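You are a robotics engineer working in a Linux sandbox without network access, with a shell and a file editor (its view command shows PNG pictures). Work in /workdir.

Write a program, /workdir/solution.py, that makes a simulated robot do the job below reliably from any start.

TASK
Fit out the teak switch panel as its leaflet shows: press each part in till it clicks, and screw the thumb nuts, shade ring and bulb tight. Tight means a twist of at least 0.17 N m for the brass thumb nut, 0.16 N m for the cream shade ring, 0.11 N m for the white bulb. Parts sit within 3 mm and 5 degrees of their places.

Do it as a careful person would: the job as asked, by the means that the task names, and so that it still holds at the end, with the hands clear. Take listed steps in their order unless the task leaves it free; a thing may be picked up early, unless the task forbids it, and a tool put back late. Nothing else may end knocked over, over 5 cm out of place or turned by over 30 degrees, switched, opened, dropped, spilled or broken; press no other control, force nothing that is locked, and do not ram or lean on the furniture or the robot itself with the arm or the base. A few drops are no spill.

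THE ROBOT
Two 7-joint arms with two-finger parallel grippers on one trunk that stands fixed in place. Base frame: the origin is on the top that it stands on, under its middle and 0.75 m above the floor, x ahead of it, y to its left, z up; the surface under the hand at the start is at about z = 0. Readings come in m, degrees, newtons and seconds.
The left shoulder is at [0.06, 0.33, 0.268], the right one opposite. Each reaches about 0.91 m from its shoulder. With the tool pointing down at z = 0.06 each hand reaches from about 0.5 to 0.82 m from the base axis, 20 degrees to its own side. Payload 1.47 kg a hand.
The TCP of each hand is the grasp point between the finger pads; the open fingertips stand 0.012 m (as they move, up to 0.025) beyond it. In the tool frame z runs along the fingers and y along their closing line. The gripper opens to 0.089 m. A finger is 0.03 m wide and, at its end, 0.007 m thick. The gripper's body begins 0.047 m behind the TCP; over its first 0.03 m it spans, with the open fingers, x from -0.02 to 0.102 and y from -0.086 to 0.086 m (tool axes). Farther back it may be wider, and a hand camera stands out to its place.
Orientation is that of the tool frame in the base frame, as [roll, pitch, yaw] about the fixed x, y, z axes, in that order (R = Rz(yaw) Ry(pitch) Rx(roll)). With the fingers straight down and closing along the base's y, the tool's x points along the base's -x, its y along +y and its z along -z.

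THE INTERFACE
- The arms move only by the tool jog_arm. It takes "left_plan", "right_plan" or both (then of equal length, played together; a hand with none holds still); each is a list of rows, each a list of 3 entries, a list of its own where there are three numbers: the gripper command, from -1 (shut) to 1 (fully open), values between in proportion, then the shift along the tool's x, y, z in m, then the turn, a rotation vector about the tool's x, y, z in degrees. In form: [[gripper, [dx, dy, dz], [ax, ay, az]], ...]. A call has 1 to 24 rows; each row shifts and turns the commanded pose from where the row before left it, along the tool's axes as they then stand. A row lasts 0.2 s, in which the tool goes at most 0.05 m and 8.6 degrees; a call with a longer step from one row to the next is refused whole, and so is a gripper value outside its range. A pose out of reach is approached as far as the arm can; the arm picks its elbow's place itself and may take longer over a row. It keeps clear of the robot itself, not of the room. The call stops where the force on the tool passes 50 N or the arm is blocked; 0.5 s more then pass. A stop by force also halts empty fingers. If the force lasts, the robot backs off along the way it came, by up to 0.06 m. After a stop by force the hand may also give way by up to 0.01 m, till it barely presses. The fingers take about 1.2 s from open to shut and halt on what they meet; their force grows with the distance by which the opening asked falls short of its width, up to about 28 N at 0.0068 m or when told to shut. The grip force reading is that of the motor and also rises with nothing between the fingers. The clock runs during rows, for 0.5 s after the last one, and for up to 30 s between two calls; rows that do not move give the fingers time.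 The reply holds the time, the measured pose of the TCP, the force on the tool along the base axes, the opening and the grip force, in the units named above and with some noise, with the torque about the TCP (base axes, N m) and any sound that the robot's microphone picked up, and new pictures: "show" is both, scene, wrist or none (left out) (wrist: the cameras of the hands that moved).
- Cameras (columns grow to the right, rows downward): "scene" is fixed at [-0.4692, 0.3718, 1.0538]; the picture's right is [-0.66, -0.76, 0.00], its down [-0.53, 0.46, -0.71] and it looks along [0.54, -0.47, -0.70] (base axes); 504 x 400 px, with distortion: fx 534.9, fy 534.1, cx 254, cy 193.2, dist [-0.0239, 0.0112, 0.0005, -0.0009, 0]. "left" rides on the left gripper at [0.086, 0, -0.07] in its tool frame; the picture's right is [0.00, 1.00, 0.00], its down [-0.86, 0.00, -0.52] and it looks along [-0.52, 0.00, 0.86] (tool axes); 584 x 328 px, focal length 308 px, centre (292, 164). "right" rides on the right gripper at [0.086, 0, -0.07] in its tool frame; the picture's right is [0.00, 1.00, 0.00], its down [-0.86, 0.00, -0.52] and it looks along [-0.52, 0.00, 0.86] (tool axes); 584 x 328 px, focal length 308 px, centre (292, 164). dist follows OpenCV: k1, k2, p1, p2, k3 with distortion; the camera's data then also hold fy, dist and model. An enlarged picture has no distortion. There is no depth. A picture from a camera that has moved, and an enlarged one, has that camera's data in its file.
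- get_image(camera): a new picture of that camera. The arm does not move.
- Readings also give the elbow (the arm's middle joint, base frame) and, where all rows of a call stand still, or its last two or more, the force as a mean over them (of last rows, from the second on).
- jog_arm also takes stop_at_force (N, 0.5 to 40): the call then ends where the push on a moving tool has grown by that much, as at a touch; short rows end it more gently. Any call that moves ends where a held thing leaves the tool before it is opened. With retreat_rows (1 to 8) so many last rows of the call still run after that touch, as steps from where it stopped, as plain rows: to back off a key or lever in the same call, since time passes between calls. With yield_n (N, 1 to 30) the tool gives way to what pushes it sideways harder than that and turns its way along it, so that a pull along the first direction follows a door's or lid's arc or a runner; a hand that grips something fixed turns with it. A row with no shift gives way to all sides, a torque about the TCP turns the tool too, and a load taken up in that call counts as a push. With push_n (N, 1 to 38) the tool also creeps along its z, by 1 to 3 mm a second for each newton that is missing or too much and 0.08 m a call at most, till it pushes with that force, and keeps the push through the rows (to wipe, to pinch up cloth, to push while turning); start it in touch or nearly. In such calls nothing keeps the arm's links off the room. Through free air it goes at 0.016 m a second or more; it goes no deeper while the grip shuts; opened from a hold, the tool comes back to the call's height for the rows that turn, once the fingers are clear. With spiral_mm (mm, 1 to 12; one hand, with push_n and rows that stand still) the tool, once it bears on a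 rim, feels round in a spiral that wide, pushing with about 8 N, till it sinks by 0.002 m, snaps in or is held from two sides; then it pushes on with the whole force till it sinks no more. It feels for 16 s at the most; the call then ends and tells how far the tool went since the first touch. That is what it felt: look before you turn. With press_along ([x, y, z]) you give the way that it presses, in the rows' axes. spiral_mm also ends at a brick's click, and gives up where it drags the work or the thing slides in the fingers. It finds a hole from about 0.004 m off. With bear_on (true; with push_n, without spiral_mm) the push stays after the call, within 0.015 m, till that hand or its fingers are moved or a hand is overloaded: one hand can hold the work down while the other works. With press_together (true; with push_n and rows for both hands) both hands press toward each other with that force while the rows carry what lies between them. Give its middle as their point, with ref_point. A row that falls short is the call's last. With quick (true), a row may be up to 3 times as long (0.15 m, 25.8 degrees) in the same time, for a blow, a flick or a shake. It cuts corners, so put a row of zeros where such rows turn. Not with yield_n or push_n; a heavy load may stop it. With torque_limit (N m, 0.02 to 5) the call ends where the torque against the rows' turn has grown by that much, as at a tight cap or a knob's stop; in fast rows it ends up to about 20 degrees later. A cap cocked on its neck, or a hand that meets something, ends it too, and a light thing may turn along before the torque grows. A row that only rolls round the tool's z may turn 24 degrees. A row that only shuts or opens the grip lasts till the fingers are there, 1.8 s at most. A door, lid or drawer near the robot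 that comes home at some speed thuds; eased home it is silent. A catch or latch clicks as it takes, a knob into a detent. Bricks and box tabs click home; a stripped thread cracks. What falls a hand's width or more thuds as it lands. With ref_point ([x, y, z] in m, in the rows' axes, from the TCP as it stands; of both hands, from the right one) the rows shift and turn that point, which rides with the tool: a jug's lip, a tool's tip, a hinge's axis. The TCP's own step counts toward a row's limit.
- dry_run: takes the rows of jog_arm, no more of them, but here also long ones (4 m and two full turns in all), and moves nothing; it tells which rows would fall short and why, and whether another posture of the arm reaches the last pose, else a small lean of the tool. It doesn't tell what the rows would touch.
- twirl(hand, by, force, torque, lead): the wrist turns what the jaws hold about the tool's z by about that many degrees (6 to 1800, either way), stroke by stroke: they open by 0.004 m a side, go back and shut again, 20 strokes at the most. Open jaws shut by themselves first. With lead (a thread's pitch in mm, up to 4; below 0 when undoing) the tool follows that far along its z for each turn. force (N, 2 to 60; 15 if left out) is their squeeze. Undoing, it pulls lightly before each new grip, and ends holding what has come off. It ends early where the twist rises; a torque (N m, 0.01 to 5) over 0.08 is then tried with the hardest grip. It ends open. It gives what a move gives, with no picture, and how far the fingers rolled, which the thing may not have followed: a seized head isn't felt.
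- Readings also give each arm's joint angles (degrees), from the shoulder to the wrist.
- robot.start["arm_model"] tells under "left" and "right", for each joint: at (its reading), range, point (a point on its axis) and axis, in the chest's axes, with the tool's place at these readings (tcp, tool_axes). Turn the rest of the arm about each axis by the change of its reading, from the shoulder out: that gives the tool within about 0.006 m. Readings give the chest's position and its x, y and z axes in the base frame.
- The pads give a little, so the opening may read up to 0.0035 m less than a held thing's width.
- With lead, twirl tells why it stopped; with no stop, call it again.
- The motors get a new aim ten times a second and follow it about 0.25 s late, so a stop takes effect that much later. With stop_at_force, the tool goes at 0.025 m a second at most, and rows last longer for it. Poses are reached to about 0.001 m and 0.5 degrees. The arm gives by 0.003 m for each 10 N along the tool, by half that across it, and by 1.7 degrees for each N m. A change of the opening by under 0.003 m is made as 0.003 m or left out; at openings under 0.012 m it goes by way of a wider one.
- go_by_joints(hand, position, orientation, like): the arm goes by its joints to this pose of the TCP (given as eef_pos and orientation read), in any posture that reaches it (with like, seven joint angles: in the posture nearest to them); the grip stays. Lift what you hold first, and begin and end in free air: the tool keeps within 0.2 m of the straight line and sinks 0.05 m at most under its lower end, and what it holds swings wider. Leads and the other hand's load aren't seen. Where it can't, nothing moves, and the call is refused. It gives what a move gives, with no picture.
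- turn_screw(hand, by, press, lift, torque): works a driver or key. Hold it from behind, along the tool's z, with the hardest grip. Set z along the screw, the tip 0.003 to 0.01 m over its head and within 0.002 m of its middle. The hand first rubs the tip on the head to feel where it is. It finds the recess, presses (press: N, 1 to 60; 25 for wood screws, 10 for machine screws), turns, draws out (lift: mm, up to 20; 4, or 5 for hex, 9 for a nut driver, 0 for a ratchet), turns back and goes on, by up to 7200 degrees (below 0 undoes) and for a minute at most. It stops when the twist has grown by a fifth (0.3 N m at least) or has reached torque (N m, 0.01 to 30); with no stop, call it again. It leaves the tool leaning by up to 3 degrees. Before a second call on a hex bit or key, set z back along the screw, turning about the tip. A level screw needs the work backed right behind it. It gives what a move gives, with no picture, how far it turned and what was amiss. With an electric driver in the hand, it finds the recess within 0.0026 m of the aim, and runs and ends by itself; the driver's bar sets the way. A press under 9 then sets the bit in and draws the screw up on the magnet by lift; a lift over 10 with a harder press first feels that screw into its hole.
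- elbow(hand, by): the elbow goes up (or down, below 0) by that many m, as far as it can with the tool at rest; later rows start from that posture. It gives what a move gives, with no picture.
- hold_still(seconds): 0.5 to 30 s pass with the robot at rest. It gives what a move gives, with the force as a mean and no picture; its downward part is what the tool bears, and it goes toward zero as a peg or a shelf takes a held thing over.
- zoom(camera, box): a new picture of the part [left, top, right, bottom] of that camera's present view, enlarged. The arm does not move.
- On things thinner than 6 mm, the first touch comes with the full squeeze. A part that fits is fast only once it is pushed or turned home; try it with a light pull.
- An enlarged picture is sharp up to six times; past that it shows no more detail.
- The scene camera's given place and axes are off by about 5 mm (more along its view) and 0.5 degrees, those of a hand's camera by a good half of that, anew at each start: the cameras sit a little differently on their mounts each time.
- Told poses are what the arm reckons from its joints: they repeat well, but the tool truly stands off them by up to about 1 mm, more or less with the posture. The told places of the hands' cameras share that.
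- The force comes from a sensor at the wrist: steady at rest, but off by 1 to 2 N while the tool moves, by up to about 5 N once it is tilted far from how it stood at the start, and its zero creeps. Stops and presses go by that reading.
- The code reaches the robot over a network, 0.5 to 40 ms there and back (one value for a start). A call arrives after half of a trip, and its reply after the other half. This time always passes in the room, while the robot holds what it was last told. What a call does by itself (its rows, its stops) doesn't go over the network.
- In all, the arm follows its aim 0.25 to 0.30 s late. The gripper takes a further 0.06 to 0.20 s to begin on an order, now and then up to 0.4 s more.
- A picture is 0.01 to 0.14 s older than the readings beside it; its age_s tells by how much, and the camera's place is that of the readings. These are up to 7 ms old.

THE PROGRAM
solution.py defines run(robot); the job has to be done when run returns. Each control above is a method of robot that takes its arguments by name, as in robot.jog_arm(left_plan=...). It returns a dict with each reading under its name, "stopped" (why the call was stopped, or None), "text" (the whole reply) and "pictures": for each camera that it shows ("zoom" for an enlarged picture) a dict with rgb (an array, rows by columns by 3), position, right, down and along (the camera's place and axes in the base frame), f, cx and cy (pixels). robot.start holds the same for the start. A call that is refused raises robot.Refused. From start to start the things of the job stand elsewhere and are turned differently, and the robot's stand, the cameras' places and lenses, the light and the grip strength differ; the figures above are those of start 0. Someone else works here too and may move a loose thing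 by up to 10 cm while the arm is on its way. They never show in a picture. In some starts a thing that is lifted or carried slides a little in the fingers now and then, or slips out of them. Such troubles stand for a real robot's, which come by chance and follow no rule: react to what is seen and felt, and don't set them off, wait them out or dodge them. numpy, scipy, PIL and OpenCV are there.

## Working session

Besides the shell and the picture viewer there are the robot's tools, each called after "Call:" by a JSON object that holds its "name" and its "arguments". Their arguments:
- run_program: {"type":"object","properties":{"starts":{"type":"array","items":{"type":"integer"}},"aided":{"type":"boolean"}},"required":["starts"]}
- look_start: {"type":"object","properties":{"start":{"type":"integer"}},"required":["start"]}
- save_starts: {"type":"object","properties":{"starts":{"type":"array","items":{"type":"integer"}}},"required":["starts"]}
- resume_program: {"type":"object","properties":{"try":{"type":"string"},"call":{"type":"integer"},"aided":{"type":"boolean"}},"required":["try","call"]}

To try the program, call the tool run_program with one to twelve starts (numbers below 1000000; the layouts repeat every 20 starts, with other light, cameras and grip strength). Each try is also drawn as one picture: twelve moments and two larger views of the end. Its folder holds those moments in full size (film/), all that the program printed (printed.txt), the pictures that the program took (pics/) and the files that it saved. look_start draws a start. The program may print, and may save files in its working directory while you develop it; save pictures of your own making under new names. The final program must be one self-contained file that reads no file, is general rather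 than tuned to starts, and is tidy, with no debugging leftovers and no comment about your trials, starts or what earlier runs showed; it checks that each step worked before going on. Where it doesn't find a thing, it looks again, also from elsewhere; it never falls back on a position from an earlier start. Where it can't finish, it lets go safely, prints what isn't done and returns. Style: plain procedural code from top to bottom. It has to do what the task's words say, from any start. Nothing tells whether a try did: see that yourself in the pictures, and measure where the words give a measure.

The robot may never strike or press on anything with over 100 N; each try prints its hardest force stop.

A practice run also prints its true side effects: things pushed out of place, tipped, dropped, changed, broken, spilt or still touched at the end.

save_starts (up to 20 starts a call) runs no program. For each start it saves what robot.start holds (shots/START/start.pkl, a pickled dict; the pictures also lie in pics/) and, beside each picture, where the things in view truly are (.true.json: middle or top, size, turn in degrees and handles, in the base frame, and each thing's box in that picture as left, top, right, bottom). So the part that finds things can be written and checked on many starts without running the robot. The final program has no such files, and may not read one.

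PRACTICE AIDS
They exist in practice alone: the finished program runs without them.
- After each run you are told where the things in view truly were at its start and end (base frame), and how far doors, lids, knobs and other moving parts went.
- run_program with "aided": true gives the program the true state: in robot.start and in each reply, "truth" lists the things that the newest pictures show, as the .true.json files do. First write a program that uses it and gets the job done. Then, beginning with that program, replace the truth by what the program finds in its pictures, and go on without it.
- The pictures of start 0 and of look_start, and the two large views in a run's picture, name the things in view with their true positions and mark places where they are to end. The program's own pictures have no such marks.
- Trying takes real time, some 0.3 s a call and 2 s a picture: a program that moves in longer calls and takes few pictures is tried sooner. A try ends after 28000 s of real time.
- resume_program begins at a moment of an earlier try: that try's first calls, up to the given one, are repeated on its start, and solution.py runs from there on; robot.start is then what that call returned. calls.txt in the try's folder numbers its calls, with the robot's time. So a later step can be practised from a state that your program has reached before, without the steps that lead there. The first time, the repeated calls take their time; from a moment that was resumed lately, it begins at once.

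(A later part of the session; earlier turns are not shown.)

```bash
cd /workdir/dev; wc -l g1.py r0.py k1.py p0.py c0.py v0.py d0.py l0.py j0.py x5.py x6.py; cat mk.sh; cat g1.py r0.py k1.py
```

```text
   124 g1.py
   164 r0.py
    55 k1.py
   158 p0.py
   412 c0.py
   184 v0.py
   302 d0.py
   223 l0.py
   592 j0.py
    24 x5.py
    34 x6.py
  2272 total
#!/bin/bash
cd /workdir/dev
cat g1.py r0.py k1.py p0.py c0.py v0.py d0.py l0.py j0.py x5.py $@ | grep -v '^from [a-z][0-9] import' | grep -v DEVONLY > ../solution.py
python3 -m py_compile ../solution.py; python3 -m pyflakes ../solution.py 2>/dev/null | head
import contextlib
import functools
import heapq
import itertools

import cv2
import numpy as np
from scipy.spatial import ConvexHull
from scipy.spatial.transform import Rotation

MM = 0.001
UP = np.array([0.0, 0.0, 1.0])

# ---------------------------------------------------------------- poses


def turn(axis, degrees):
    """4x4 turn about the x, y or z axis."""
    pose = np.eye(4)
    i, j = {"x": (1, 2), "y": (2, 0), "z": (0, 1)}[axis]
    c, s = np.cos(np.radians(degrees)), np.sin(np.radians(degrees))
    pose[i, i], pose[i, j], pose[j, i], pose[j, j] = c, -s, s, c
    return pose


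def shift(x=0.0, y=0.0, z=0.0):
    pose = np.eye(4)
    pose[:3, 3] = x, y, z
    return pose


def step_pose(step):
    """Pose from three shifts (m) and a rotation vector (rad)."""
    pose = shift(*step[:3])
    pose[:3, :3] = cv2.Rodrigues(np.array(step[3:], float))[0]
    return pose


def pose_step(pose):
    return np.r_[pose[:3, 3], Rotation.from_matrix(pose[:3, :3]).as_rotvec()]


def inverse(pose):
    back = np.eye(4)
    back[:3, :3] = pose[:3, :3].T
    back[:3, 3] = -pose[:3, :3].T @ pose[:3, 3]
    return back


def carried(pose, points):
    return np.asarray(points) @ pose[:3, :3].T + pose[:3, 3]


def apart(a, b):
    """Distance (m) and angle (degrees) between two poses."""
    cosine = (np.sum(a[:3, :3] * b[:3, :3]) - 1) / 2
    return np.linalg.norm(a[:3, 3] - b[:3, 3]), np.degrees(np.arccos(np.clip(cosine, -1, 1)))


def heading(direction):
    return np.degrees(np.arctan2(direction[1], direction[0]))


# ---------------------------------------------------------------- shapes (given in mm)


def oblong(width, depth, z, radius=0.01, x=0.0, y=0.0):
    angles = np.radians([0, 45, 90] if radius > 0.5 else [45])
    points = []
    for quarter, (sx, sy) in enumerate([(1, 1), (-1, 1), (-1, -1), (1, -1)]):
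        for a in angles + quarter * np.pi / 2:
            points.append([x + sx * (width / 2 - radius) + radius * np.cos(a),
                           y + sy * (depth / 2 - radius) + radius * np.sin(a), z])
    return np.array(points) * MM


def circle(radius, z, x=0.0, y=0.0):
    a = np.linspace(0, 2 * np.pi, 24 if radius > 4.5 else 12, endpoint=False)
    return np.stack([x + radius * np.cos(a), y + radius * np.sin(a), z + 0 * a], 1) * MM


def block(width, depth, low, high, radius=2.0, bevels=(0.0, 0.0), taper=0.0):
    """Corner points of a block with rounded uprights and bevelled lower and upper rims."""
    levels = [(low, bevels[0]), (low + bevels[0], 0), (high - bevels[1], taper), (high, taper + bevels[1])]
    return np.vstack([oblong(width - 2 * less, depth - 2 * less, z, max(radius - less + taper, 0.6))
                      for z, less in levels])


def turned(profile, x=0.0, y=0.0):
    """Corner points of a round body from (radius, height) pairs."""
    return np.vstack([circle(radius, z, x, y) for radius, z in profile])


def convex_body(points):
    """Faces and edges of the hull of some points; each edge knows the normals on its two sides."""
    hull = ConvexHull(points)
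    normals = hull.equations[:, :3]
    edges = []
    for face, (corners, neighbours) in enumerate(zip(hull.simplices, hull.neighbors)):
        for k, other in enumerate(neighbours):
            if other > face and normals[face] @ normals[other] < 0.99999:
                edges.append([points[corners[k - 1]], points[corners[k - 2]], normals[face], normals[other]])
    return {"points": points[hull.vertices], "planes": np.unique(hull.equations.round(6), axis=0),
            "edges": np.array(edges)}


def make_shape(bodies, marks=()):
    """A shape of convex bodies; marks are closed outlines, anticlockwise as seen from outside."""
    bodies = [convex_body(points) for points in bodies]
    edges = [body["edges"] for body in bodies]
    for outline in marks:
        following = np.roll(outline, -1, 0)
        normal = np.cross(outline, following).sum(0)
        normal = np.tile(normal / np.linalg.norm(normal), (len(outline), 1))
        edges.append(np.stack([outline, following, normal, normal], 1))
    edges = np.vstack(edges)
    bend = np.sum(edges[:, 2] * edges[:, 3], 1)
    points = np.vstack([body["points"] for body in bodies])
    middle = (points.min(0) + points.max(0)) / 2
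    return {"bodies": bodies, "marks": marks, "edges": edges, "sharp": (bend < 0.4) | (bend > 0.99999),
            "points": points, "low": points.min(0), "high": points.max(0), "middle": middle, "radius": np.linalg.norm(points - middle, axis=1).max()}


def log(*a): pass  # DEVONLY
from g1 import *

# ---------------------------------------------------------------- moving the arms

HANDS = ("left", "right")
WIDEST = 0.0887
SHOULDER = {"left": np.array([0.06, 0.33, 0.268]), "right": np.array([0.06, -0.33, 0.268])}
state = {"aim": {}, "grip": {}, "told mount": {}, "mount": {}, "table tint": {}, "things": [], "held": None,
         "lost": set(), "busy": "right", "calibrated": [], "clicks": 0}


class Setback(Exception):
    """Something didn't go as meant; the step is tried again from a fresh look."""


def tool_pose(hand):
    reading = state["reading"]
    pose = shift(*reading[hand + "_eef_pos"])
    pose[:3, :3] = Rotation.from_euler("xyz", reading[hand + "_orientation"], degrees=True).as_matrix()
    return pose


def finger_gap(hand):
    return state["reading"][hand + "_finger_gap"]


def tip_reach(gap):
    """How far the fingertips stand beyond the TCP at this opening."""
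    return np.sqrt(0.055 ** 2 - (0.0355 - (WIDEST - gap) / 2) ** 2) - 0.030


def raised(pose, height):
    return shift(z=height) @ pose


def call(control, **arguments):
    """Runs a control that gives readings, and keeps them."""
    state["reading"] = getattr(state["robot"], control)(**arguments)
    state["clicks"] += any(line.startswith("heard") and ("snap" in line or "click" in line)
                           for line in state["reading"]["text"].splitlines())
    for hand in HANDS:
        distance, angle = apart(state["aim"][hand], tool_pose(hand))
        if distance > 0.002 or angle > 1.2:
            state["aim"][hand] = tool_pose(hand)
    trace(control, arguments)  # DEV
    return state["reading"]


def poses_between(start, poses, pace, swing):
    """Poses on the straight ways from pose to pose, at most pace (m) and swing (degrees) apart."""
    steps = []
    for goal in poses:
        step = pose_step(inverse(start) @ goal)
        count = int(np.ceil(max(1, np.linalg.norm(step[:3]) / pace, np.degrees(np.linalg.norm(step[3:])) / swing)))
        steps += [start @ step_pose(step * done / count) for done in range(1, count + 1)]
        start = goal
    return steps


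def rows_through(hand, poses, pace, swing):
    steps = [state["aim"][hand]] + poses_between(state["aim"][hand], poses, pace, swing)
    moves = [pose_step(inverse(start) @ goal) for start, goal in zip(steps, steps[1:])]
    return [[state["grip"][hand], move[:3].tolist(), np.degrees(move[3:]).tolist()] for move in moves]


def still_rows(hand, count):
    return [[state["grip"][hand], [0.0, 0.0, 0.0], [0.0, 0.0, 0.0]]] * count


def play(hand, poses, pace, rest, **options):
    """Sends the rows that lead through the poses; tells whether they all ran and left the tool near the last."""
    steps = poses_between(state["aim"][hand], poses, pace, 8.4)
    while steps:
        leg, steps = steps[:21], steps[21:]
        rows = rows_through(hand, leg, 0.049, 8.5) + still_rows(hand, 0 if steps else rest)
        state["aim"][hand] = leg[-1]
        stopped = call("jog_arm", **{hand + "_plan": rows}, **options)["stopped"]
        distance, angle = apart(leg[-1], tool_pose(hand))
        if stopped or distance > 0.025 or angle > 10:
            state["aim"][hand] = tool_pose(hand)
            return False
    return True


def jog(hand, poses, pace=0.045, rest=1, **options):
    """Moves the tool through the poses and makes up for a small miss; tells whether it got to the last one."""
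    if not play(hand, poses, pace, rest, **options):
        return False
    for again in (not options, not options, False):
        distance, angle = apart(poses[-1], tool_pose(hand))
        if not again or (distance < 0.002 and angle < 1.2):
            break
        log("SETTLE", round(distance, 4), round(angle, 1))  # DEV
        hold(hand, 1)
        state["aim"][hand] = tool_pose(hand)
        if not play(hand, poses[-1:], 0.01, 1):
            return False
    return distance < 0.003 and angle < 2


def hold(hand, count=2, **options):
    reply = call("jog_arm", **{hand + "_plan": still_rows(hand, count)}, **options)
    if options:
        state["aim"][hand] = tool_pose(hand)
    return reply


def push(hand, force, count=6, **options):
    """Presses straight down with this force; the tool gives way sideways, so that nothing is wedged or dragged."""
    hold(hand, count, push_n=force, press_along=(-tool_pose(hand)[2, :3]).tolist(), **(options or {"yield_n": 1}))


def grip_command(opening):
    return float(np.clip(2 * opening / WIDEST - 1, -1, 1))


def set_fingers(hand, opening):
    state["grip"][hand] = grip_command(opening)
    return hold(hand, 1)


def in_reach(hand, poses):
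    """Asks the robot whether the tool can go straight through these poses."""
    rows = rows_through(hand, poses, 1.0, 170)
    try:
        answer = state["robot"].dry_run(**{hand + "_plan": rows})["text"]
    except state["robot"].Refused as e:
        log("   dry refused", len(rows), str(e)[:100])  # DEV
        return False
    if "fall short" in answer: log("   dry", answer[:200])  # DEV
    return "fall short" not in answer


def polar(hand, pose):
    """A tool pose as bearing, radius and height from the shoulder's column, roll, and lean."""
    out = pose[:2, 3] - SHOULDER[hand][:2]
    bearing = heading(out)
    axes = (turn("z", -bearing) @ pose @ turn("x", 180))[:3, :3]
    lean = np.cross(UP, axes[:, 2])
    lean *= np.arccos(np.clip(axes[2, 2], -1, 1)) / (np.linalg.norm(lean) + 1e-12)
    roll = heading(Rotation.from_rotvec(-lean).apply(axes[:, 0]))
    return np.array([bearing, np.linalg.norm(out), pose[2, 3], roll, lean[0], lean[1]])


def from_polar(hand, values):
    bearing, radius, height, roll, lean_x, lean_y = values
    column = shift(*SHOULDER[hand][:2], height) @ turn("z", bearing)
    return column @ step_pose([radius, 0, 0, lean_x, lean_y, 0]) @ turn("z", roll) @ turn("x", 180)


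def route(hand, start, goal, height, radii):
    """Poses from start to goal: straight up, round the shoulder's column, and straight down."""
    first, last = polar(hand, start), polar(hand, goal)
    if abs(first[3]) > 150 and start is state["aim"][hand]:
        wound = state["reading"][hand + "_joint angles"][6] * (1 if hand == "left" else -1)
        first[3] += 360 * np.round((wound - first[3]) / 360)
    first[2], last[2] = max(first[2], height), max(last[2], height)
    stops = [first]
    steps = int(max(abs(last[0] - first[0]) / 30, abs(last[3] - first[3]) / 100))
    for share in np.arange(1, steps + 1) / (steps + 1):
        stops.append(first + share * (last - first))
        stops[-1][1] = np.clip(stops[-1][1], *radii)
    poses = [from_polar(hand, values) for values in stops + [last]]
    return poses[int(start[2, 3] >= height):len(poses) - int(goal[2, 3] >= height)] + [goal]
from r0 import *

# ---------------------------------------------------------------- the arm's postures

JOINT_RANGE = np.array([[-172, 172], [-115, 116], [-172, 172], [5, 180.7], [-172, 172], [-5, 175], [-170, 170]])
UPPER_ARM = np.array([0.0525, 0.0, 0.293])
FOREARM = np.array([-0.0775, 0.0, 0.3425])
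WRIST = np.array([-0.076, 0.0, 0.247])
JOINT_SENSE = {"left": np.array([-1, 1, -1, 1, -1, 1, -1]), "right": np.ones(7)}


def turns(axis, degrees):
    return Rotation.from_euler(axis, np.reshape(degrees, (-1, 1)), degrees=True).as_matrix()


def easiest_posture(hand, tool):
    """The elbow-up joint angles for a tool pose, their strain, and where elbow and wrist lie; None out of reach."""
    shoulder = SHOULDER[hand]
    roll = np.arange(-168.0, 169, 3)
    wrist_axes = tool[:3, :3] @ turns("z", -roll - 180)
    line = tool[:3, 3] - wrist_axes @ WRIST - shoulder
    span = np.linalg.norm(line, axis=1)
    line /= span[:, None]
    upper, fore = np.linalg.norm(UPPER_ARM), np.linalg.norm(FOREARM)
    crook = np.arctan2(UPPER_ARM[0], UPPER_ARM[2]) - np.arctan2(FOREARM[0], FOREARM[2])
    bend = np.arccos(np.clip((span ** 2 - upper ** 2 - fore ** 2) / (2 * upper * fore), -1, 1)) + crook
    inner = UPPER_ARM + turns("y", np.degrees(bend)) @ FOREARM
    lean = np.arctan2(inner[:, 0], inner[:, 2])
    along = np.sum(wrist_axes[:, :, 1] * line, 1)
    side = wrist_axes[:, :, 1] - along[:, None] * line
    size = np.linalg.norm(side, axis=1) + 1e-9
    side /= size[:, None]
    cosine = -along / size / np.tan(bend - lean)
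    best = None
    for way in (1, -1):
        sine = way * np.sqrt(np.clip(1 - cosine ** 2, 0, 1))
        normal = side * np.clip(cosine, -1, 1)[:, None] + np.cross(line, side) * sine[:, None]
        arm = np.stack([normal, np.cross(line, normal), line], 2) @ turns("y", -np.degrees(lean))
        rest = (arm @ turns("y", np.degrees(bend))).transpose(0, 2, 1) @ wrist_axes
        flip = np.where(arm[:, 2, 0] < 0, 1, -1)
        joints = np.degrees([np.arctan2(flip * arm[:, 1, 2], flip * arm[:, 0, 2]),
                             flip * np.arccos(np.clip(arm[:, 2, 2], -1, 1)),
                             np.arctan2(flip * arm[:, 2, 1], -flip * arm[:, 2, 0]), bend,
                             np.arctan2(-rest[:, 0, 1], rest[:, 1, 1]), np.arctan2(-rest[:, 2, 0], rest[:, 2, 2]),
                             np.radians(roll)]).T
        room = np.minimum(joints - JOINT_RANGE[:, 0], JOINT_RANGE[:, 1] - joints)
        strain = (joints[:, 2] / 50) ** 2 + (joints[:, 4] / 100) ** 2
        strain += np.sum(np.exp(-room / [9, 9, 9, 4, 9, 9, 20]), 1)
        strain += np.exp((span - upper - fore) / 0.015) * 2
        strain[(room.min(1) < 0) | (np.abs(cosine) > 1) | (span > upper + fore - 0.002)] = np.inf
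        k = strain.argmin()
        if np.isfinite(strain[k]) and (best is None or strain[k] < best["strain"]):
            best = {"joints": joints[k] * JOINT_SENSE[hand], "strain": strain[k],
                    "elbow": shoulder + arm[k] @ UPPER_ARM, "wrist": shoulder + line[k] * span[k]}
    return best
```

```bash
cd /workdir/dev; cat p0.py c0.py
```

```text
from k1 import *

# ---------------------------------------------------------------- the parts (mm, z up from the foot)


def side_marks(width, places, breadth, low, high):
    """Outlines of the brass contacts on both long sides of a leg."""
    outlines = []
    for y in places:
        outline = np.array([[width / 2, y + dy * breadth / 2, z]
                            for dy, z in ((-1, low), (1, low), (1, high), (-1, high))]) * MM
        outlines += [outline, outline * [-1, -1, 1]]
    return outlines


def dome(radius, middle, height, angles):
    return [(radius * np.cos(a), middle + height * np.sin(a)) for a in np.radians(angles)]


def pins(radius, length):
    return [turned([(radius - 0.6, 0), (radius, 1), (radius, length)], x) for x in (-9.5, 9.5)]


def module_shape(top):
    return make_shape([block(20.2, 38.2, 0, 18, 1.5, (2, 0)), block(24, 46, 18, 30.2, 1.7, (1, 1)), top],
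                      side_marks(20.2, (-10.1, 10.1), 5.4, 7.5, 12.3))


BOARD_TOP = 33
SLOTS = [-117 + 29 * number for number in range(7)]
STUDS = (-143, 83)
NEAR_ROW, FAR_ROW = -45, 38
BOARD = make_shape(
    [block(330, 160, 0, BOARD_TOP, 4), turned([(27, BOARD_TOP), (27, 40.7), (23.5, 44.2)], 112, FAR_ROW),
     turned([(18, 44.2), (18, 66.5), (17, 67.5)], 112, FAR_ROW)]
    + [turned([(radius, low), (radius, high)], x, NEAR_ROW)
       for x in STUDS for radius, low, high in ((8, BOARD_TOP, 45.5), (2.8, 45.5, 68))],
    [oblong(21, 39, BOARD_TOP, x=x, y=NEAR_ROW) for x in SLOTS] + [oblong(39, 39, BOARD_TOP, x=134, y=NEAR_ROW)]
    + [oblong(47, 39, BOARD_TOP, x=x, y=FAR_ROW) for x in (-38, 26)]
    + [oblong(23, 45, BOARD_TOP, x=x, y=FAR_ROW) for x in (-135, -95)] + [circle(14.3, 67.5, 112, FAR_ROW)])
RACK = make_shape([block(170, 56, 0, 22, 3)],
                  [circle(13.7, 22, 58)] + [circle(3, 22, x + side) for x in (2, -60) for side in (-9.5, 9.5)])

# The least and the most by which a colour is lighter, warmer and greener than the table.
COLOURS = {"table": ((-0.8, -0.09, -0.03), (0.27, 0.09, 0.03)), "teak": ((-0.9, 0.15, -0.12), (0.2, 0.6, -0.02)),
           "oak": ((-0.6, 0.1, 0.0), (0.4, 0.6, 0.12)), "cream": ((0.12, -0.24, -0.02), (0.8, -0.05, 0.05)),
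           "white": ((-0.2, -2, -0.25), (2, -0.2, 0.03)), "grey": ((-0.7, -0.6, -0.09), (0.45, -0.2, 0.02)),
           "black": ((-4, -0.7, -0.11), (0.0, -0.16, 0.02)), "plain": ((-4, -0.7, -0.11), (2, -0.16, 0.02)),
           "brown": ((-2, -0.25, -0.22), (0.1, 0.55, -0.075)), "red": ((-2, 0, -1), (0.5, 2, -0.22)),
           "brass": ((-1.5, -0.3, 0.075), (1.5, 2, 0.6)), "green": ((-2, -0.9, 0.07), (1, -0.05, 1)),
           "blue": ((-1, -3, -0.5), (1, -0.62, 0.3)), "dark": ((-5, -2, -0.3), (-0.2, 2, 0.07))}


def side_grip(bearing, width, half, low, high, cost=0.0, middle=0):
    """Two opposite faces to hold a part by: how far apart, half their breadth, their lower and upper end, their middle."""
    return {"frame": turn("z", bearing), "width": width, "half": half, "low": low, "high": high, "cost": cost,
            "middle": middle, "deepest": low + 2}


def end_grip(length):
    """A hold on a plug that lies flat, between its pins and its head."""
    return dict(side_grip(0, length, 9, -3, 3, 3), frame=shift(z=length / 2 * MM) @ turn("x", 90), deepest=-99)


# "turns" is how many turns about z look alike (0: round), "entry" how far above its seat a part first touches (mm),
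# "solid" how much of its outline its colour fills, "rests" what it can lie on, and "deck" the height of a flat top.
# "thread" holds the pitch (mm), the twist to ask for (N m), the squeeze (N) and the thread's length (mm).
MODULE_GRIPS = [side_grip(0, 46, 11, 18, 30), side_grip(90, 24, 22, 18, 30)]
SWITCH = {"shape": module_shape(block(13, 23.6, 30.2, 44, 2, (0, 1), 1.2)), "turns": 2, "entry": 17.5,
          "grips": MODULE_GRIPS + [side_grip(90, 12.6, 10, 31, 44, 0.8), side_grip(0, 23, 5, 31, 44, 1.5)]}
SOCKET = {"shape": make_shape([block(45.5, 37.6, 0, 17.7, 1.5, (1.5, 0)), block(52, 46, 17.7, 30, 3)],
                              [circle(2.75, 30, x) for x in (-9.5, 9.5)] + [circle(2.4, 30.2, 0, y) for y in (-17, 17)]),
          "turns": 2, "rests": "foot flank side head", "entry": 17.5,
          "grips": [side_grip(0, 46, 23, 18, 30), side_grip(90, 52, 20, 18, 30)]}
KINDS = {
    "board": {"shape": BOARD, "colour": "teak", "turns": 1, "solid": 0.6, "deck": BOARD_TOP},
    "rack": {"shape": RACK, "colour": "oak", "turns": 1, "solid": 0.5, "deck": 22},
    "cover strip": {"shape": make_shape([block(250, 54, 0, 10, 4.4)],
                                        [oblong(16, 28, 10, x=29 * number) for number in range(-3, 4)]
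                                        + [circle(3.1, 10, x) for x in (-113, 113)]),
                    "colour": "cream", "turns": 2, "solid": 0.6, "deck": 10, "entry": 23,
                    "grips": [side_grip(0, 54, 20, 0, 10, abs(x) / 25, x) for x in (0, -25, 25, -50, 50)]},
    "red module": dict(SWITCH, colour="red"),
    "white module": dict(SWITCH, colour="white"),
    "brown module": dict(SWITCH, colour="brown"),
    "bell module": {"shape": module_shape(turned([(6.3, 30.2), (6, 43), (5.2, 44)])), "colour": "black", "turns": 2,
                    "entry": 17.5, "grips": MODULE_GRIPS + [side_grip(bearing, 12.3, 2, 31, 44, 2) for bearing in (0, 90)]},
    "thumb nut": {"shape": make_shape([turned([(7.9, 0), (7.9, 6.4)]), turned([(11.85, 6.4), (11.85, 18)])],
                                      [circle(3.15, 18), circle(3.15, 0)[::-1]]),
                  "colour": "brass", "turns": 0, "rests": "foot side head", "entry": 12, "thread": (1.0, 0.24, 15, 6),
                  "grips": [side_grip(0, 23.7, 2, 6.5, 18)]},
    "fuse carrier": {"shape": make_shape([block(22.3, 44.3, 0, 18, 1.5, (1.5, 0)), block(28, 52, 18, 29.5, 3.2, (1.2, 1.8)),
                                          block(15.8, 41.2, 29.5, 44.2, 4, (0, 1.5), 1)],
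                                         side_marks(22.3, (-14, 14), 7, 4.5, 14)
                                         + [circle(4.6, 44.4, 0, y) for y in (-11, 11)]),
                     "colour": "white", "turns": 2, "entry": 17.5,
                     "grips": [side_grip(0, 52, 11, 18, 29), side_grip(90, 28, 23, 18, 29),
                               side_grip(90, 15.5, 17, 30, 44, 0.6), side_grip(0, 41, 5, 30, 44, 1)]},
    "white socket": dict(SOCKET, colour="white"),
    "brown socket": dict(SOCKET, colour="brown"),
    "shade ring": {"shape": make_shape([turned([(26.75, 0), (26.75, 16)])], [circle(18.9, 16), circle(18.9, 0)[::-1]]),
                   "colour": "cream", "turns": 0, "rests": "foot side", "solid": 0.3, "entry": 23,
                   "thread": (2.0, 0.23, 15, 3.5), "grips": [side_grip(0, 53.5, 2, 1, 16)]},
    "regulator": {"shape": make_shape([block(37.5, 37.5, 0, 18, 1.5, (1.5, 0)), block(46, 46, 18, 30, 3.4, (1, 1)),
                                       turned([(3, 30), (3, 41), (2, 42)])]),
                  "colour": "grey", "turns": 4, "rests": "foot side", "entry": 17.5,
                  "grips": [side_grip(bearing, 46, 20, 18, 30) for bearing in (0, 90)]},
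    "bulb": {"shape": make_shape([turned([(11.1, 0), (12.6, 2), (12.6, 21.5)]),
                                  turned([(13.5, 21.5), (15.8, 32.8), (18.8, 41.8)]),
                                  turned([(18.8, 41.8)] + dome(22.9, 54.8, 23.2, [-18, 0, 20, 40, 60, 80]))]),
             "colour": "white", "turns": 0, "rests": "foot side", "entry": 21, "thread": (3.0, 0.16, 12, 6),
             "grips": [side_grip(0, 45.8, 3, 46, 62)]},
    "knob": {"shape": make_shape([turned([(14, 0), (13.2, 20)])], [circle(9, 20), circle(3.2, 0)[::-1]]),
             "colour": "plain", "turns": 0, "rests": "foot side head", "solid": 0.7, "entry": 11,
             "grips": [side_grip(0, 28, 2, 2, 20)]},
    "charger": {"shape": make_shape(pins(1.9, 16.5) + [block(36, 22, 16.5, 60, 4, (1.5, 1.5))]), "colour": "black",
                "turns": 2, "rests": "side flank head", "entry": 16, "plug": True,
                "grips": [side_grip(90, 36, 9, 19, 58), side_grip(0, 22, 15, 19, 58), end_grip(60)]},
    "night light": {"shape": make_shape(pins(2.3, 15.6) + [block(36, 26, 15.6, 35.4, 5.6, (1.5, 2)),
                                                           turned([(12.2, 35.4)] + dome(12.4, 50, 12, [0, 25, 50, 75]))]),
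                    "colour": "green", "turns": 2, "rests": "foot side flank", "entry": 16, "plug": True,
                    "grips": [side_grip(90, 36, 9, 17, 34), side_grip(0, 26, 14, 17, 34), end_grip(62)]},
}

# The leaflet's steps: the parts of each, and where their feet sit on the board (x, y, z in mm).
ROW = ["red", "white", "white", "brown", "white", "brown", "bell"]
STEPS = [[(colour + " module", (x, NEAR_ROW, 15)) for colour, x in zip(ROW, SLOTS)],
         [("cover strip", (-30, NEAR_ROW, 46))],
         [("thumb nut", (x, NEAR_ROW, 56)) for x in STUDS],
         [("fuse carrier", (x, FAR_ROW, 15)) for x in (-135, -95)],
         [("white socket", (-38, FAR_ROW, 15.5)), ("brown socket", (26, FAR_ROW, 15.5))],
         [("shade ring", (112, FAR_ROW, 44.2)), ("regulator", (134, NEAR_ROW, 15))],
         [("bulb", (112, FAR_ROW, 46)), ("knob", (134, NEAR_ROW, 45.5))],
         [("charger", (-38, FAR_ROW, 29.5)), ("night light", (26, FAR_ROW, 29.5))]]


def rest_poses(name):
    """The ways a kind of thing can lie on a level face, the usual one first, each with the headings that tell it apart."""
    kind = KINDS[name]
    shape, turns = kind["shape"], kind["turns"]
    if "deck" in kind:
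        return [(np.eye(4), np.arange(0, 360 / turns, 3))]
    planes = ConvexHull(shape["points"]).equations
    ways = {"foot": np.eye(4), "side": turn("x", 90), "head": turn("x", 180), "flank": turn("y", 90)}
    rests = []
    for way in [ways[word] for word in kind.get("rests", "foot flank side").split()]:
        rate = planes[:, :3] @ -way[2, :3]
        face = planes[np.argmax(rate / -(planes[:, :3] @ shape["middle"] + planes[:, 3]))]
        pose = np.eye(4)
        pose[:3, :3] = Rotation.align_vectors([-UP], [way[:3, :3] @ face[:3]])[0].as_matrix() @ way[:3, :3]
        pose = shift(*-carried(pose, shape["middle"])[:2], -face[3]) @ pose
        level = abs(pose[2, 2]) > 0.99
        rests.append((pose, np.arange(0, (360 / turns if turns else 1) if level else 360, 12)))
    return rests


PARTS = [name for name in KINDS if "deck" not in KINDS[name]]
RESTS = {name: rest_poses(name) for name in KINDS}
from p0 import *

# ---------------------------------------------------------------- keeping clear


def box_points(low, high, spacing):
    """Points (m) over the surface of a box that is given in mm."""
    axes = [np.linspace(a, b, int(np.ceil(abs(b - a) / spacing)) + 1) for a, b in zip(low, high)]
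    grid = np.stack(np.meshgrid(*axes), -1).reshape(-1, 3)
    return grid[np.any((grid == low) | (grid == high), 1)] * MM


def gripper_boxes(opening, width):
    """Boxes (mm, tool frame) of one finger and its links, at this opening round a thing of this width."""
    inner, tip = opening / MM / 2, tip_reach(width) / MM
    return [((-16, inner, tip - 10), (16, inner + 7, tip)), ((-16, inner, tip - 43), (16, inner + 13, tip - 10)),
            ((-17, inner, tip - 62), (17, inner + 20, tip - 43)), ((-19, 20, -80), (19, min(inner + 51, 87), tip - 62))]


GRIPPER_BULK = np.vstack([box_points((-27, -53, -80), (27, 53, -45), 14), box_points((-55, -45, -130), (40, 45, -80), 16),
                          box_points((68, -16, -105), (111, 16, -68), 11), box_points((-40, -40, -250), (40, 40, -130), 20)])
COLUMN = make_shape([turned([(63, 0), (63, 10)]), turned([(50, 10), (50, 150), (70, 200), (70, 330)])])
MAST = make_shape([turned([(48, 0), (48, 70)]), turned([(22, 70), (22, 900)])])
FAR_SIDE = (make_shape([block(200, 3000, 0, 1000)]), shift(0.76))


@functools.lru_cache(maxsize=None)
def gripper_points(opening, width):
    """Points over the fingers, and over the rest of the gripper."""
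    boxes = gripper_boxes(opening, width)
    fingers = np.vstack([box_points(low, high, 4.5) for low, high in boxes[:2]])
    links = np.vstack([box_points(low, high, 10) for low, high in boxes[2:]])
    return np.vstack([fingers, fingers * [1, -1, 1]]), np.vstack([links, links * [1, -1, 1], GRIPPER_BULK])


def finger_shape(gap):
    """Both fingers as they stand in the hand's own pictures."""
    outline = [(gap / MM / 2 + y, tip_reach(gap) / MM + z) for y, z in ((0, 0), (7, 0), (0, -62), (21, -62))]
    return dict(make_shape([np.array([[x, side * y, z] for x in (-16, 16) for y, z in outline]) * MM
                            for side in (1, -1)]), halo=MM)


def trunk():
    return [(MAST, np.eye(4))] + [(COLUMN, shift(*SHOULDER[hand][:2])) for hand in HANDS]


def clearance(points, obstacles, enough):
    """The least distance from the points to the obstacles, up to enough; below 0 inside one."""
    least = enough
    for shape, pose in obstacles:
        local = carried(inverse(pose), points)
        local = local[np.all((local > shape["low"] - least) & (local < shape["high"] + least), 1)]
        for body in shape["bodies"] if len(local) else []:
            least = min(least, (local @ body["planes"][:, :3].T + body["planes"][:, 3]).max(1).min())
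    return least


def surroundings(*without):
    """Shapes and poses of all that is known to stand on the table, and of the unseen room beyond it."""
    return trunk() + [FAR_SIDE] + [(thing["shape"], thing["pose"]) for thing in state["things"]
                                   if not any(thing is other for other in without)]


def middle_of(thing):
    return carried(thing["pose"], thing["shape"]["middle"])


def the(name):
    return next((thing for thing in state["things"] if thing["kind"] == name), None)


def loose_parts():
    return [thing for thing in state["things"] if thing["kind"] in PARTS and "seat" not in thing]


def forget(things):
    state["things"] = [thing for thing in state["things"] if not any(thing is other for other in things)]


def skin(shape):
    """Points over a shape, close enough together to tell its distance from other things."""
    if "skin" not in shape:
        runs = [np.linspace(start, end, 2 + int(np.linalg.norm(end - start) / 0.008)) for start, end in shape["edges"][:, :2]]
        shape["skin"] = np.unique(np.vstack(runs).round(3), axis=0)
    return shape["skin"]


def gap_between(one, other, enough=0.05):
    return min(clearance(carried(a["pose"], skin(a["shape"])), [(b["shape"], b["pose"])], enough)
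               for a, b in ((one, other), (other, one)))


def crowding(hand, tool, points, obstacles):
    """The cost of standing at this pose: 0 with room all round, infinite where something would be hit or where the
    robot keeps its hands from itself."""
    posture = easiest_posture(hand, tool)
    if posture is None:
        return np.inf
    fingers, bulk = carried(tool, points[0]), carried(tool, points[1])
    arm = posture["wrist"] + np.linspace(0, 1, 5)[:, None] * (posture["elbow"] - posture["wrist"])
< truncated lines 259-276 >
... lowest]:
        for radii in ((0.24, 0.42), (0.2, 0.28), (0.33, 0.4)):
            poses = route(hand, start, goal, height, radii)
            rising = int(start[2, 3] < height)
            for pose in poses_between(([start] + poses)[rising], poses[rising:], 0.02, 8):
                wanted = min(0.015, 0.001 + 0.3 * min(np.linalg.norm(pose[:2, 3] - end[:2, 3]) for end in (start, goal)))
                if clearance(carried(pose, points), obstacles, wanted) < wanted:
                    break
            else:
                yield poses


def find_route(hand, before, goal, after, points, obstacles, lowest=0.0):
    """An open route to the goal which the robot reckons it can follow, with some poses before and after it; or None."""
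    routes = open_route(hand, before[-1] if before else state["aim"][hand], goal, points, obstacles, lowest)
    return next((poses for poses in itertools.islice(routes, 7) if in_reach(hand, before + poses + after)), None)


def hand_points(opening, held=None):
    """Points over the gripper and the part that it holds."""
    points = list(gripper_points(round(opening, 3), round(opening, 3)))
    return np.vstack(points + ([carried(inverse(held["hold"]), skin(held["thing"]["shape"]))] if held else []))


def own_points(hand):
    """Points over a gripper as it is told to stand, and over what it holds."""
    opening = (state["grip"][hand] + 1) / 2 * WIDEST if state["grip"][hand] > -1 else finger_gap(hand)
    return hand_points(opening, state["held"] if state["held"] and state["held"]["hand"] == hand else None)


def travel(hand, goal, lowest=0.0, after=()):
    """Takes the tool, and what it holds, over all that stands on the table to a pose in free air. Where that fails or
    leaves the elbow far out of place, it goes once more from a straightened arm."""
    for first in (True, False):
        poses = find_route(hand, [], goal, list(after), own_points(hand), surroundings(), lowest)
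        there = poses and jog(hand, poses)
        posture = there and easiest_posture(hand, goal)
        twisted = posture and np.linalg.norm(posture["elbow"] - state["reading"][hand + "_elbow"]) > 0.13
        if there and not (first and twisted):
            return
        log("TRAVEL", bool(poses), bool(there), bool(twisted))  # DEV
        if not first or (poses and state["reading"]["stopped"]):
            raise Setback("the arm was stopped on its way" if poses else "there is no way for the arm")
        straighten(hand)


def rise(hand, height):
    """Goes straight up; where the arm can't, back along the fingers, or up and away from its column or toward it."""
    start = state["aim"][hand]
    outward = height / 2 * turn("z", polar(hand, start)[0])[:3, 0]
    goals = [raised(start, height), start @ shift(z=-height)] + [shift(*way * outward) @ raised(start, height) for way in (1, -1)]
    return jog(hand, [next((goal for goal in goals if in_reach(hand, [goal])), goals[0])])


def station(hand, bearing, radius, height, roll=0):
    return from_polar(hand, (bearing, radius, height, roll, 0, 0))


def by_joints(hand, goal):
    """Takes the arm, if it can, to its easiest posture for a pose high in free air."""
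    with contextlib.suppress(state["robot"].Refused):
        call("go_by_joints", hand=hand, position=goal[:3, 3].tolist(), like=easiest_posture(hand, goal)["joints"].tolist(),
             orientation=Rotation.from_matrix(goal[:3, :3]).as_euler("xyz", degrees=True).tolist())


def straighten(hand):
    """Brings the arm into its easiest posture, high up where nothing is near."""
    side = 1 if hand == "left" else -1
    rest = station(hand, side * np.clip(side * polar(hand, state["aim"][hand])[0], -50, 80), 0.3, 0.36)
    if tool_pose(hand)[2, 3] < 0.28:
        poses = find_route(hand, [], raised(rest, -0.06), [], own_points(hand), surroundings())
        jog(hand, poses) if poses else rise(hand, 0.27 - tool_pose(hand)[2, 3])
    if tool_pose(hand)[2, 3] > 0.22:
        by_joints(hand, rest)


def parking(hand):
    """A pose out on the arm's own side, where its shoulder and elbow leave the most room for the other."""
    return station(hand, 130 if hand == "left" else -130, 0.52, 0.3)


def park(hand):
    if apart(parking(hand), tool_pose(hand))[0] > 0.02:
        straighten(hand)
        by_joints(hand, station(hand, 80 if hand == "left" else -80, 0.3, 0.36))
        by_joints(hand, parking(hand))
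    if apart(parking(hand), tool_pose(hand))[0] > 0.02:
        travel(hand, parking(hand), 0.23)


def use(hand):
    """Gets one hand ready for work, with the other out of its way."""
    park(other_hand(hand))
    state["busy"] = hand
    posture = easiest_posture(hand, tool_pose(hand))
    twisted = posture and abs(posture["joints"][2] - state["reading"][hand + "_joint angles"][2]) > 35
    if twisted or apart(parking(hand), tool_pose(hand))[0] < 0.02:
        straighten(hand)


# ---------------------------------------------------------------- choosing a grasp

LEANS = (0, -12, 12, -22, 22, -32, 32, -40, 40, -45, 45, -50, 50, -55, 55)
BACK = 0.075
STROKE = 90
GENTLE, STEEP = 25, 56
STRAIGHT_DOWN = -31


def cheapest_first(entries, *tests):
    """Yields the entries, cheapest first. Each test adds to an entry's cost, and is only made when it matters."""
    queue = [(entry["cost"], number, 0, entry) for number, entry in enumerate(entries)]
    heapq.heapify(queue)
    while queue:
        cost, number, done, entry = heapq.heappop(queue)
        if done == len(tests):
            yield dict(entry, cost=cost)
        else:
            cost += tests[done](entry)
            if np.isfinite(cost):
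                heapq.heappush(queue, (cost, number, done + 1, entry))


def remembering(function):
    """A function of a hand, a pose and some sizes that works each answer out only once."""
    answers = {}

    def answer(hand, pose, *sizes):
        key = (hand, (pose.round(4) + 0.0).tobytes(), *sizes)
        if key not in answers:
            answers[key] = function(hand, pose, *sizes)
        return answers[key]
    return answer


@remembering
def strain_at(hand, tool):
    posture = easiest_posture(hand, tool)
    return np.inf if posture is None else posture["strain"]


def finger_place(grip, lean, poses):
    """The tool's pose in a part's frame that lays the pads best on a grip's faces, clear of the table at all poses."""
    across = np.array([np.cos(np.radians(lean)), -np.sin(np.radians(lean))])
    ahead = np.array([across[1], -across[0]])
    face = np.stack(np.meshgrid(np.linspace(-1, 1, 7) * grip["half"] + grip["middle"],
                                np.linspace(grip["low"], grip["high"], 9)), -1).reshape(-1, 2)
    centre = face.mean(0)
    tips = centre + np.stack(np.meshgrid(np.arange(-20, 20.1, 2), np.arange(-20, 20.1, 1)), -1).reshape(-1, 2)
    for side in (-16, 16):
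        if grip["cost"] or across[0] > 0.5:
            tips = tips[(tips + side * across)[:, 1] >= grip["deepest"]]
        for pose in poses:
            up = (pose @ grip["frame"])[2]
            tips = tips[(tips + side * across) @ up[[0, 2]] + up[3] / MM - abs(up[1]) * (grip["width"] / 2 + 12) >= 2.5]
    offsets = face[None] - tips[:, None]
    touched = (np.abs(offsets @ across) < 15) & (offsets @ ahead < -1) & (offsets @ ahead > -34)
    if not touched.any():
        return None, np.inf
    aside = np.abs(touched @ face[:, 0] / np.maximum(touched.sum(1), 1) - grip["middle"])
    cost = 0.12 / (touched.mean(1) + 0.01) + aside / 15 + np.linalg.norm(tips - 13 * ahead - centre, axis=1) / 40
    along, height = tips[cost.argmin()] * MM
    tool = shift(along, 0, height) @ turn("y", lean) @ turn("x", 180) @ shift(z=-tip_reach(grip["width"] * MM))
    return grip["frame"] @ tool, cost.min() + grip["cost"]


def slant(tool):
    return np.degrees(np.arccos(np.clip(-tool[2, 2], -1, 1)))


def askew_pose(pose, degrees):
    """A pose turned about the upright through its own place."""
    return shift(*pose[:3, 3]) @ turn("z", degrees) @ shift(*-pose[:3, 3]) @ pose


def pick_pose(pose, grasp):
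    return askew_pose(pose, grasp["askew"]) @ grasp["hold"]


def grasps(name, pose, landing, hands, steepest=STEEP, makeshift=False):
    """Ways to hold a part that lies at this pose, so that it can also be set down as landing shows. Makeshift ways hold
    it by one end, or come askew and turn it as the fingers shut."""
    kind = KINDS[name]
    floors = {0.0} | {other["pose"][2, 3] + KINDS[other["kind"]]["deck"] * MM for other in state["things"]
                      if "deck" in KINDS.get(other["kind"], {}) and other["kind"] != name
                      and clearance(carried(pose, kind["shape"]["points"]), [(other["shape"], other["pose"])], 1) < 0.02}
    ends = [dict(grip, half=5, middle=side * grip["half"], cost=grip["cost"] + 1.5)
            for grip in kind["grips"] for side in (1, -1) if makeshift and grip["half"] >= 15]
    found = []
    for grip, bearing in itertools.product(kind["grips"] + ends, range(0, 1 if kind["turns"] else 180, 30)):
        grip = dict(grip, frame=turn("z", bearing) @ grip["frame"])
        up, up_later = (pose @ grip["frame"])[2], (landing @ grip["frame"])[2]
        if max(abs(up[1]), abs(up_later[1])) > 0.45:
            continue
        askews = (0, -15, 15, -30, 30) if makeshift and min(2 * grip["half"], 30) >= grip["width"] else [0]
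        for lean, floor in itertools.product(np.degrees(np.arctan2(up_later[0], up_later[2])) + LEANS, floors):
            axes = grip["frame"] @ turn("y", lean) @ turn("x", 180)
            if slant(pose @ axes) > STEEP or slant(landing @ axes) > steepest:
                continue
            held, cost = finger_place(grip, lean, [raised(pose, -floor), landing])
            cost += (slant(landing @ axes) / 30) ** 2 + (slant(pose @ axes) / 60) ** 2
            for hand, roll, askew in itertools.product(hands, (0, 180), askews) if np.isfinite(cost) else []:
                hold = held @ turn("z", roll)
                flat_sight = (slant(landing @ hold @ turn("y", STRAIGHT_DOWN)) / 62) ** 4
                found.append({"hand": hand, "hold": hold, "width": grip["width"] * MM, "askew": askew,
                              "cost": cost + flat_sight + abs(askew) / 8 + 0.4 * (hand != state["busy"])})
    return found


def picking(pose, obstacles):
    """Two tests for grasps of a part at this pose: the arm's strain, and the room for the opened fingers."""
    @remembering
    def room(hand, tool, width, span):
        if not np.isfinite(strain_at(hand, tool @ shift(z=-BACK))):
            return np.inf, 0
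        return min((crowding(hand, tool, gripper_points(span + spare, width), obstacles) + 0.003 / spare, span + spare)
                   for spare in (0.016, 0.011, 0.007))

    def roomy(grasp):
        span = round(grasp["width"] + 0.04 * abs(np.sin(np.radians(grasp["askew"]))), 4)
        cost, grasp["opening"] = room(grasp["hand"], pick_pose(pose, grasp), grasp["width"], span)
        return cost
    return (lambda grasp: 0.6 * strain_at(grasp["hand"], pick_pose(pose, grasp))), roomy


def placing(obstacles):
    """Two tests for grasps with a goal: the arm's strain there, and the room for the fingers to let go."""
    room = remembering(lambda hand, tool, width: crowding(hand, tool, gripper_points(width + 0.008, width), obstacles))

    def tools(plan):
        return [plan["goal"] @ plan["hold"] @ turn("z", roll) for roll in plan.get("rolls", [0])]
    return (lambda plan: max(strain_at(plan["hand"], tool) for tool in tools(plan)),
            lambda plan: max(room(plan["hand"], tool, plan["width"]) for tool in tools(plan)))


def alike_turns(name):
    """The turns about its own z after which a part looks the same."""
    return [turn("z", angle) for angle in np.arange(0, 360, 360 / (KINDS[name]["turns"] or 12))]


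def seat_grasps(name, pose, seat, steepest=GENTLE):
    """Each grasp of a part at this pose with each way to turn it into its seat."""
    kind = KINDS[name]
    steepest, rolls = (1, [0, STROKE / 2, STROKE]) if "thread" in kind else (STEEP if "plug" in kind else steepest, [0])
    return [dict(grasp, goal=seat @ alike, seating=True, rolls=rolls)
            for grasp in grasps(name, pose, seat, state["calibrated"], steepest) for alike in alike_turns(name)]


def direct_plans(thing, seat, steepest, unheeded=()):
    """Ways to take a part straight to its seat, best first."""
    reach, room = picking(thing["pose"], surroundings(*unheeded))
    reach_later, room_later = placing(surroundings(thing, *unheeded))
    yield from cheapest_first(seat_grasps(thing["kind"], thing["pose"], seat, steepest), reach, reach_later, room, room_later)


def best_of_each_hand(entries, count, *tests):
    return [entry for hand in HANDS for entry in
            itertools.islice(cheapest_first([entry for entry in entries if entry["hand"] == hand], *tests), count)]


def resting_poses(name):
    """One pose for each side that a part can lie on; a plug doesn't stand on its pins."""
    poses = [rest @ alike for rest, _ in RESTS[name] for alike in alike_turns(name)
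             if rest[2, 2] < 0.9 or "plug" not in KINDS[name]]
    return list({(pose[2, :3].round(2) + 0.0).tobytes(): pose for pose in reversed(poses)}.values())


def landings(thing):
    """The ways to set a part down on the table: as it lies, or nearer to upright."""
    poses = resting_poses(thing["kind"])
    same = max(poses, key=lambda pose: pose[2, :3] @ thing["pose"][2, :3])
    return [same] + [pose for pose in poses if pose[2, 2] > same[2, 2] + 0.4]


def ferry_plans(thing, seat, spots, unheeded=()):
    """Ways to set a part down on a free spot from where it can go to its seat (or anywhere, with no seat), best first."""
    name, others = thing["kind"], surroundings(thing, *unheeded)
    plans = []
    for landing in landings(thing) if spots else []:
        choices = grasps(name, thing["pose"], landing, HANDS, makeshift=True)
        picks = best_of_each_hand(choices, 8, *picking(thing["pose"], surroundings(*unheeded)))
        onward = None if seat is None else best_of_each_hand(seat_grasps(name, landing, seat), 6, *placing(others))
        for (spot, cost), angle in itertools.product(spots if onward != [] else [], range(0, 360, 30)):
            goal = shift(*spot) @ turn("z", angle) @ landing
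            plans += [dict(pick, goal=goal, onward=onward, seating=False, cost=pick["cost"] + cost - 4 * landing[2, 2]
                           + min((later["cost"] for later in onward or []), default=0)) for pick in picks]
    ways_on = {}

    def way_on(plan):
        key = plan["goal"].tobytes()
        if plan["onward"] and key not in ways_on:
            best = next(cheapest_first(plan["onward"], *picking(plan["goal"], others)), {"cost": np.inf})
            ways_on[key] = best["cost"] - min(later["cost"] for later in plan["onward"])
        return ways_on.get(key, 0)
    yield from cheapest_first(plans, *placing(others), way_on)
```

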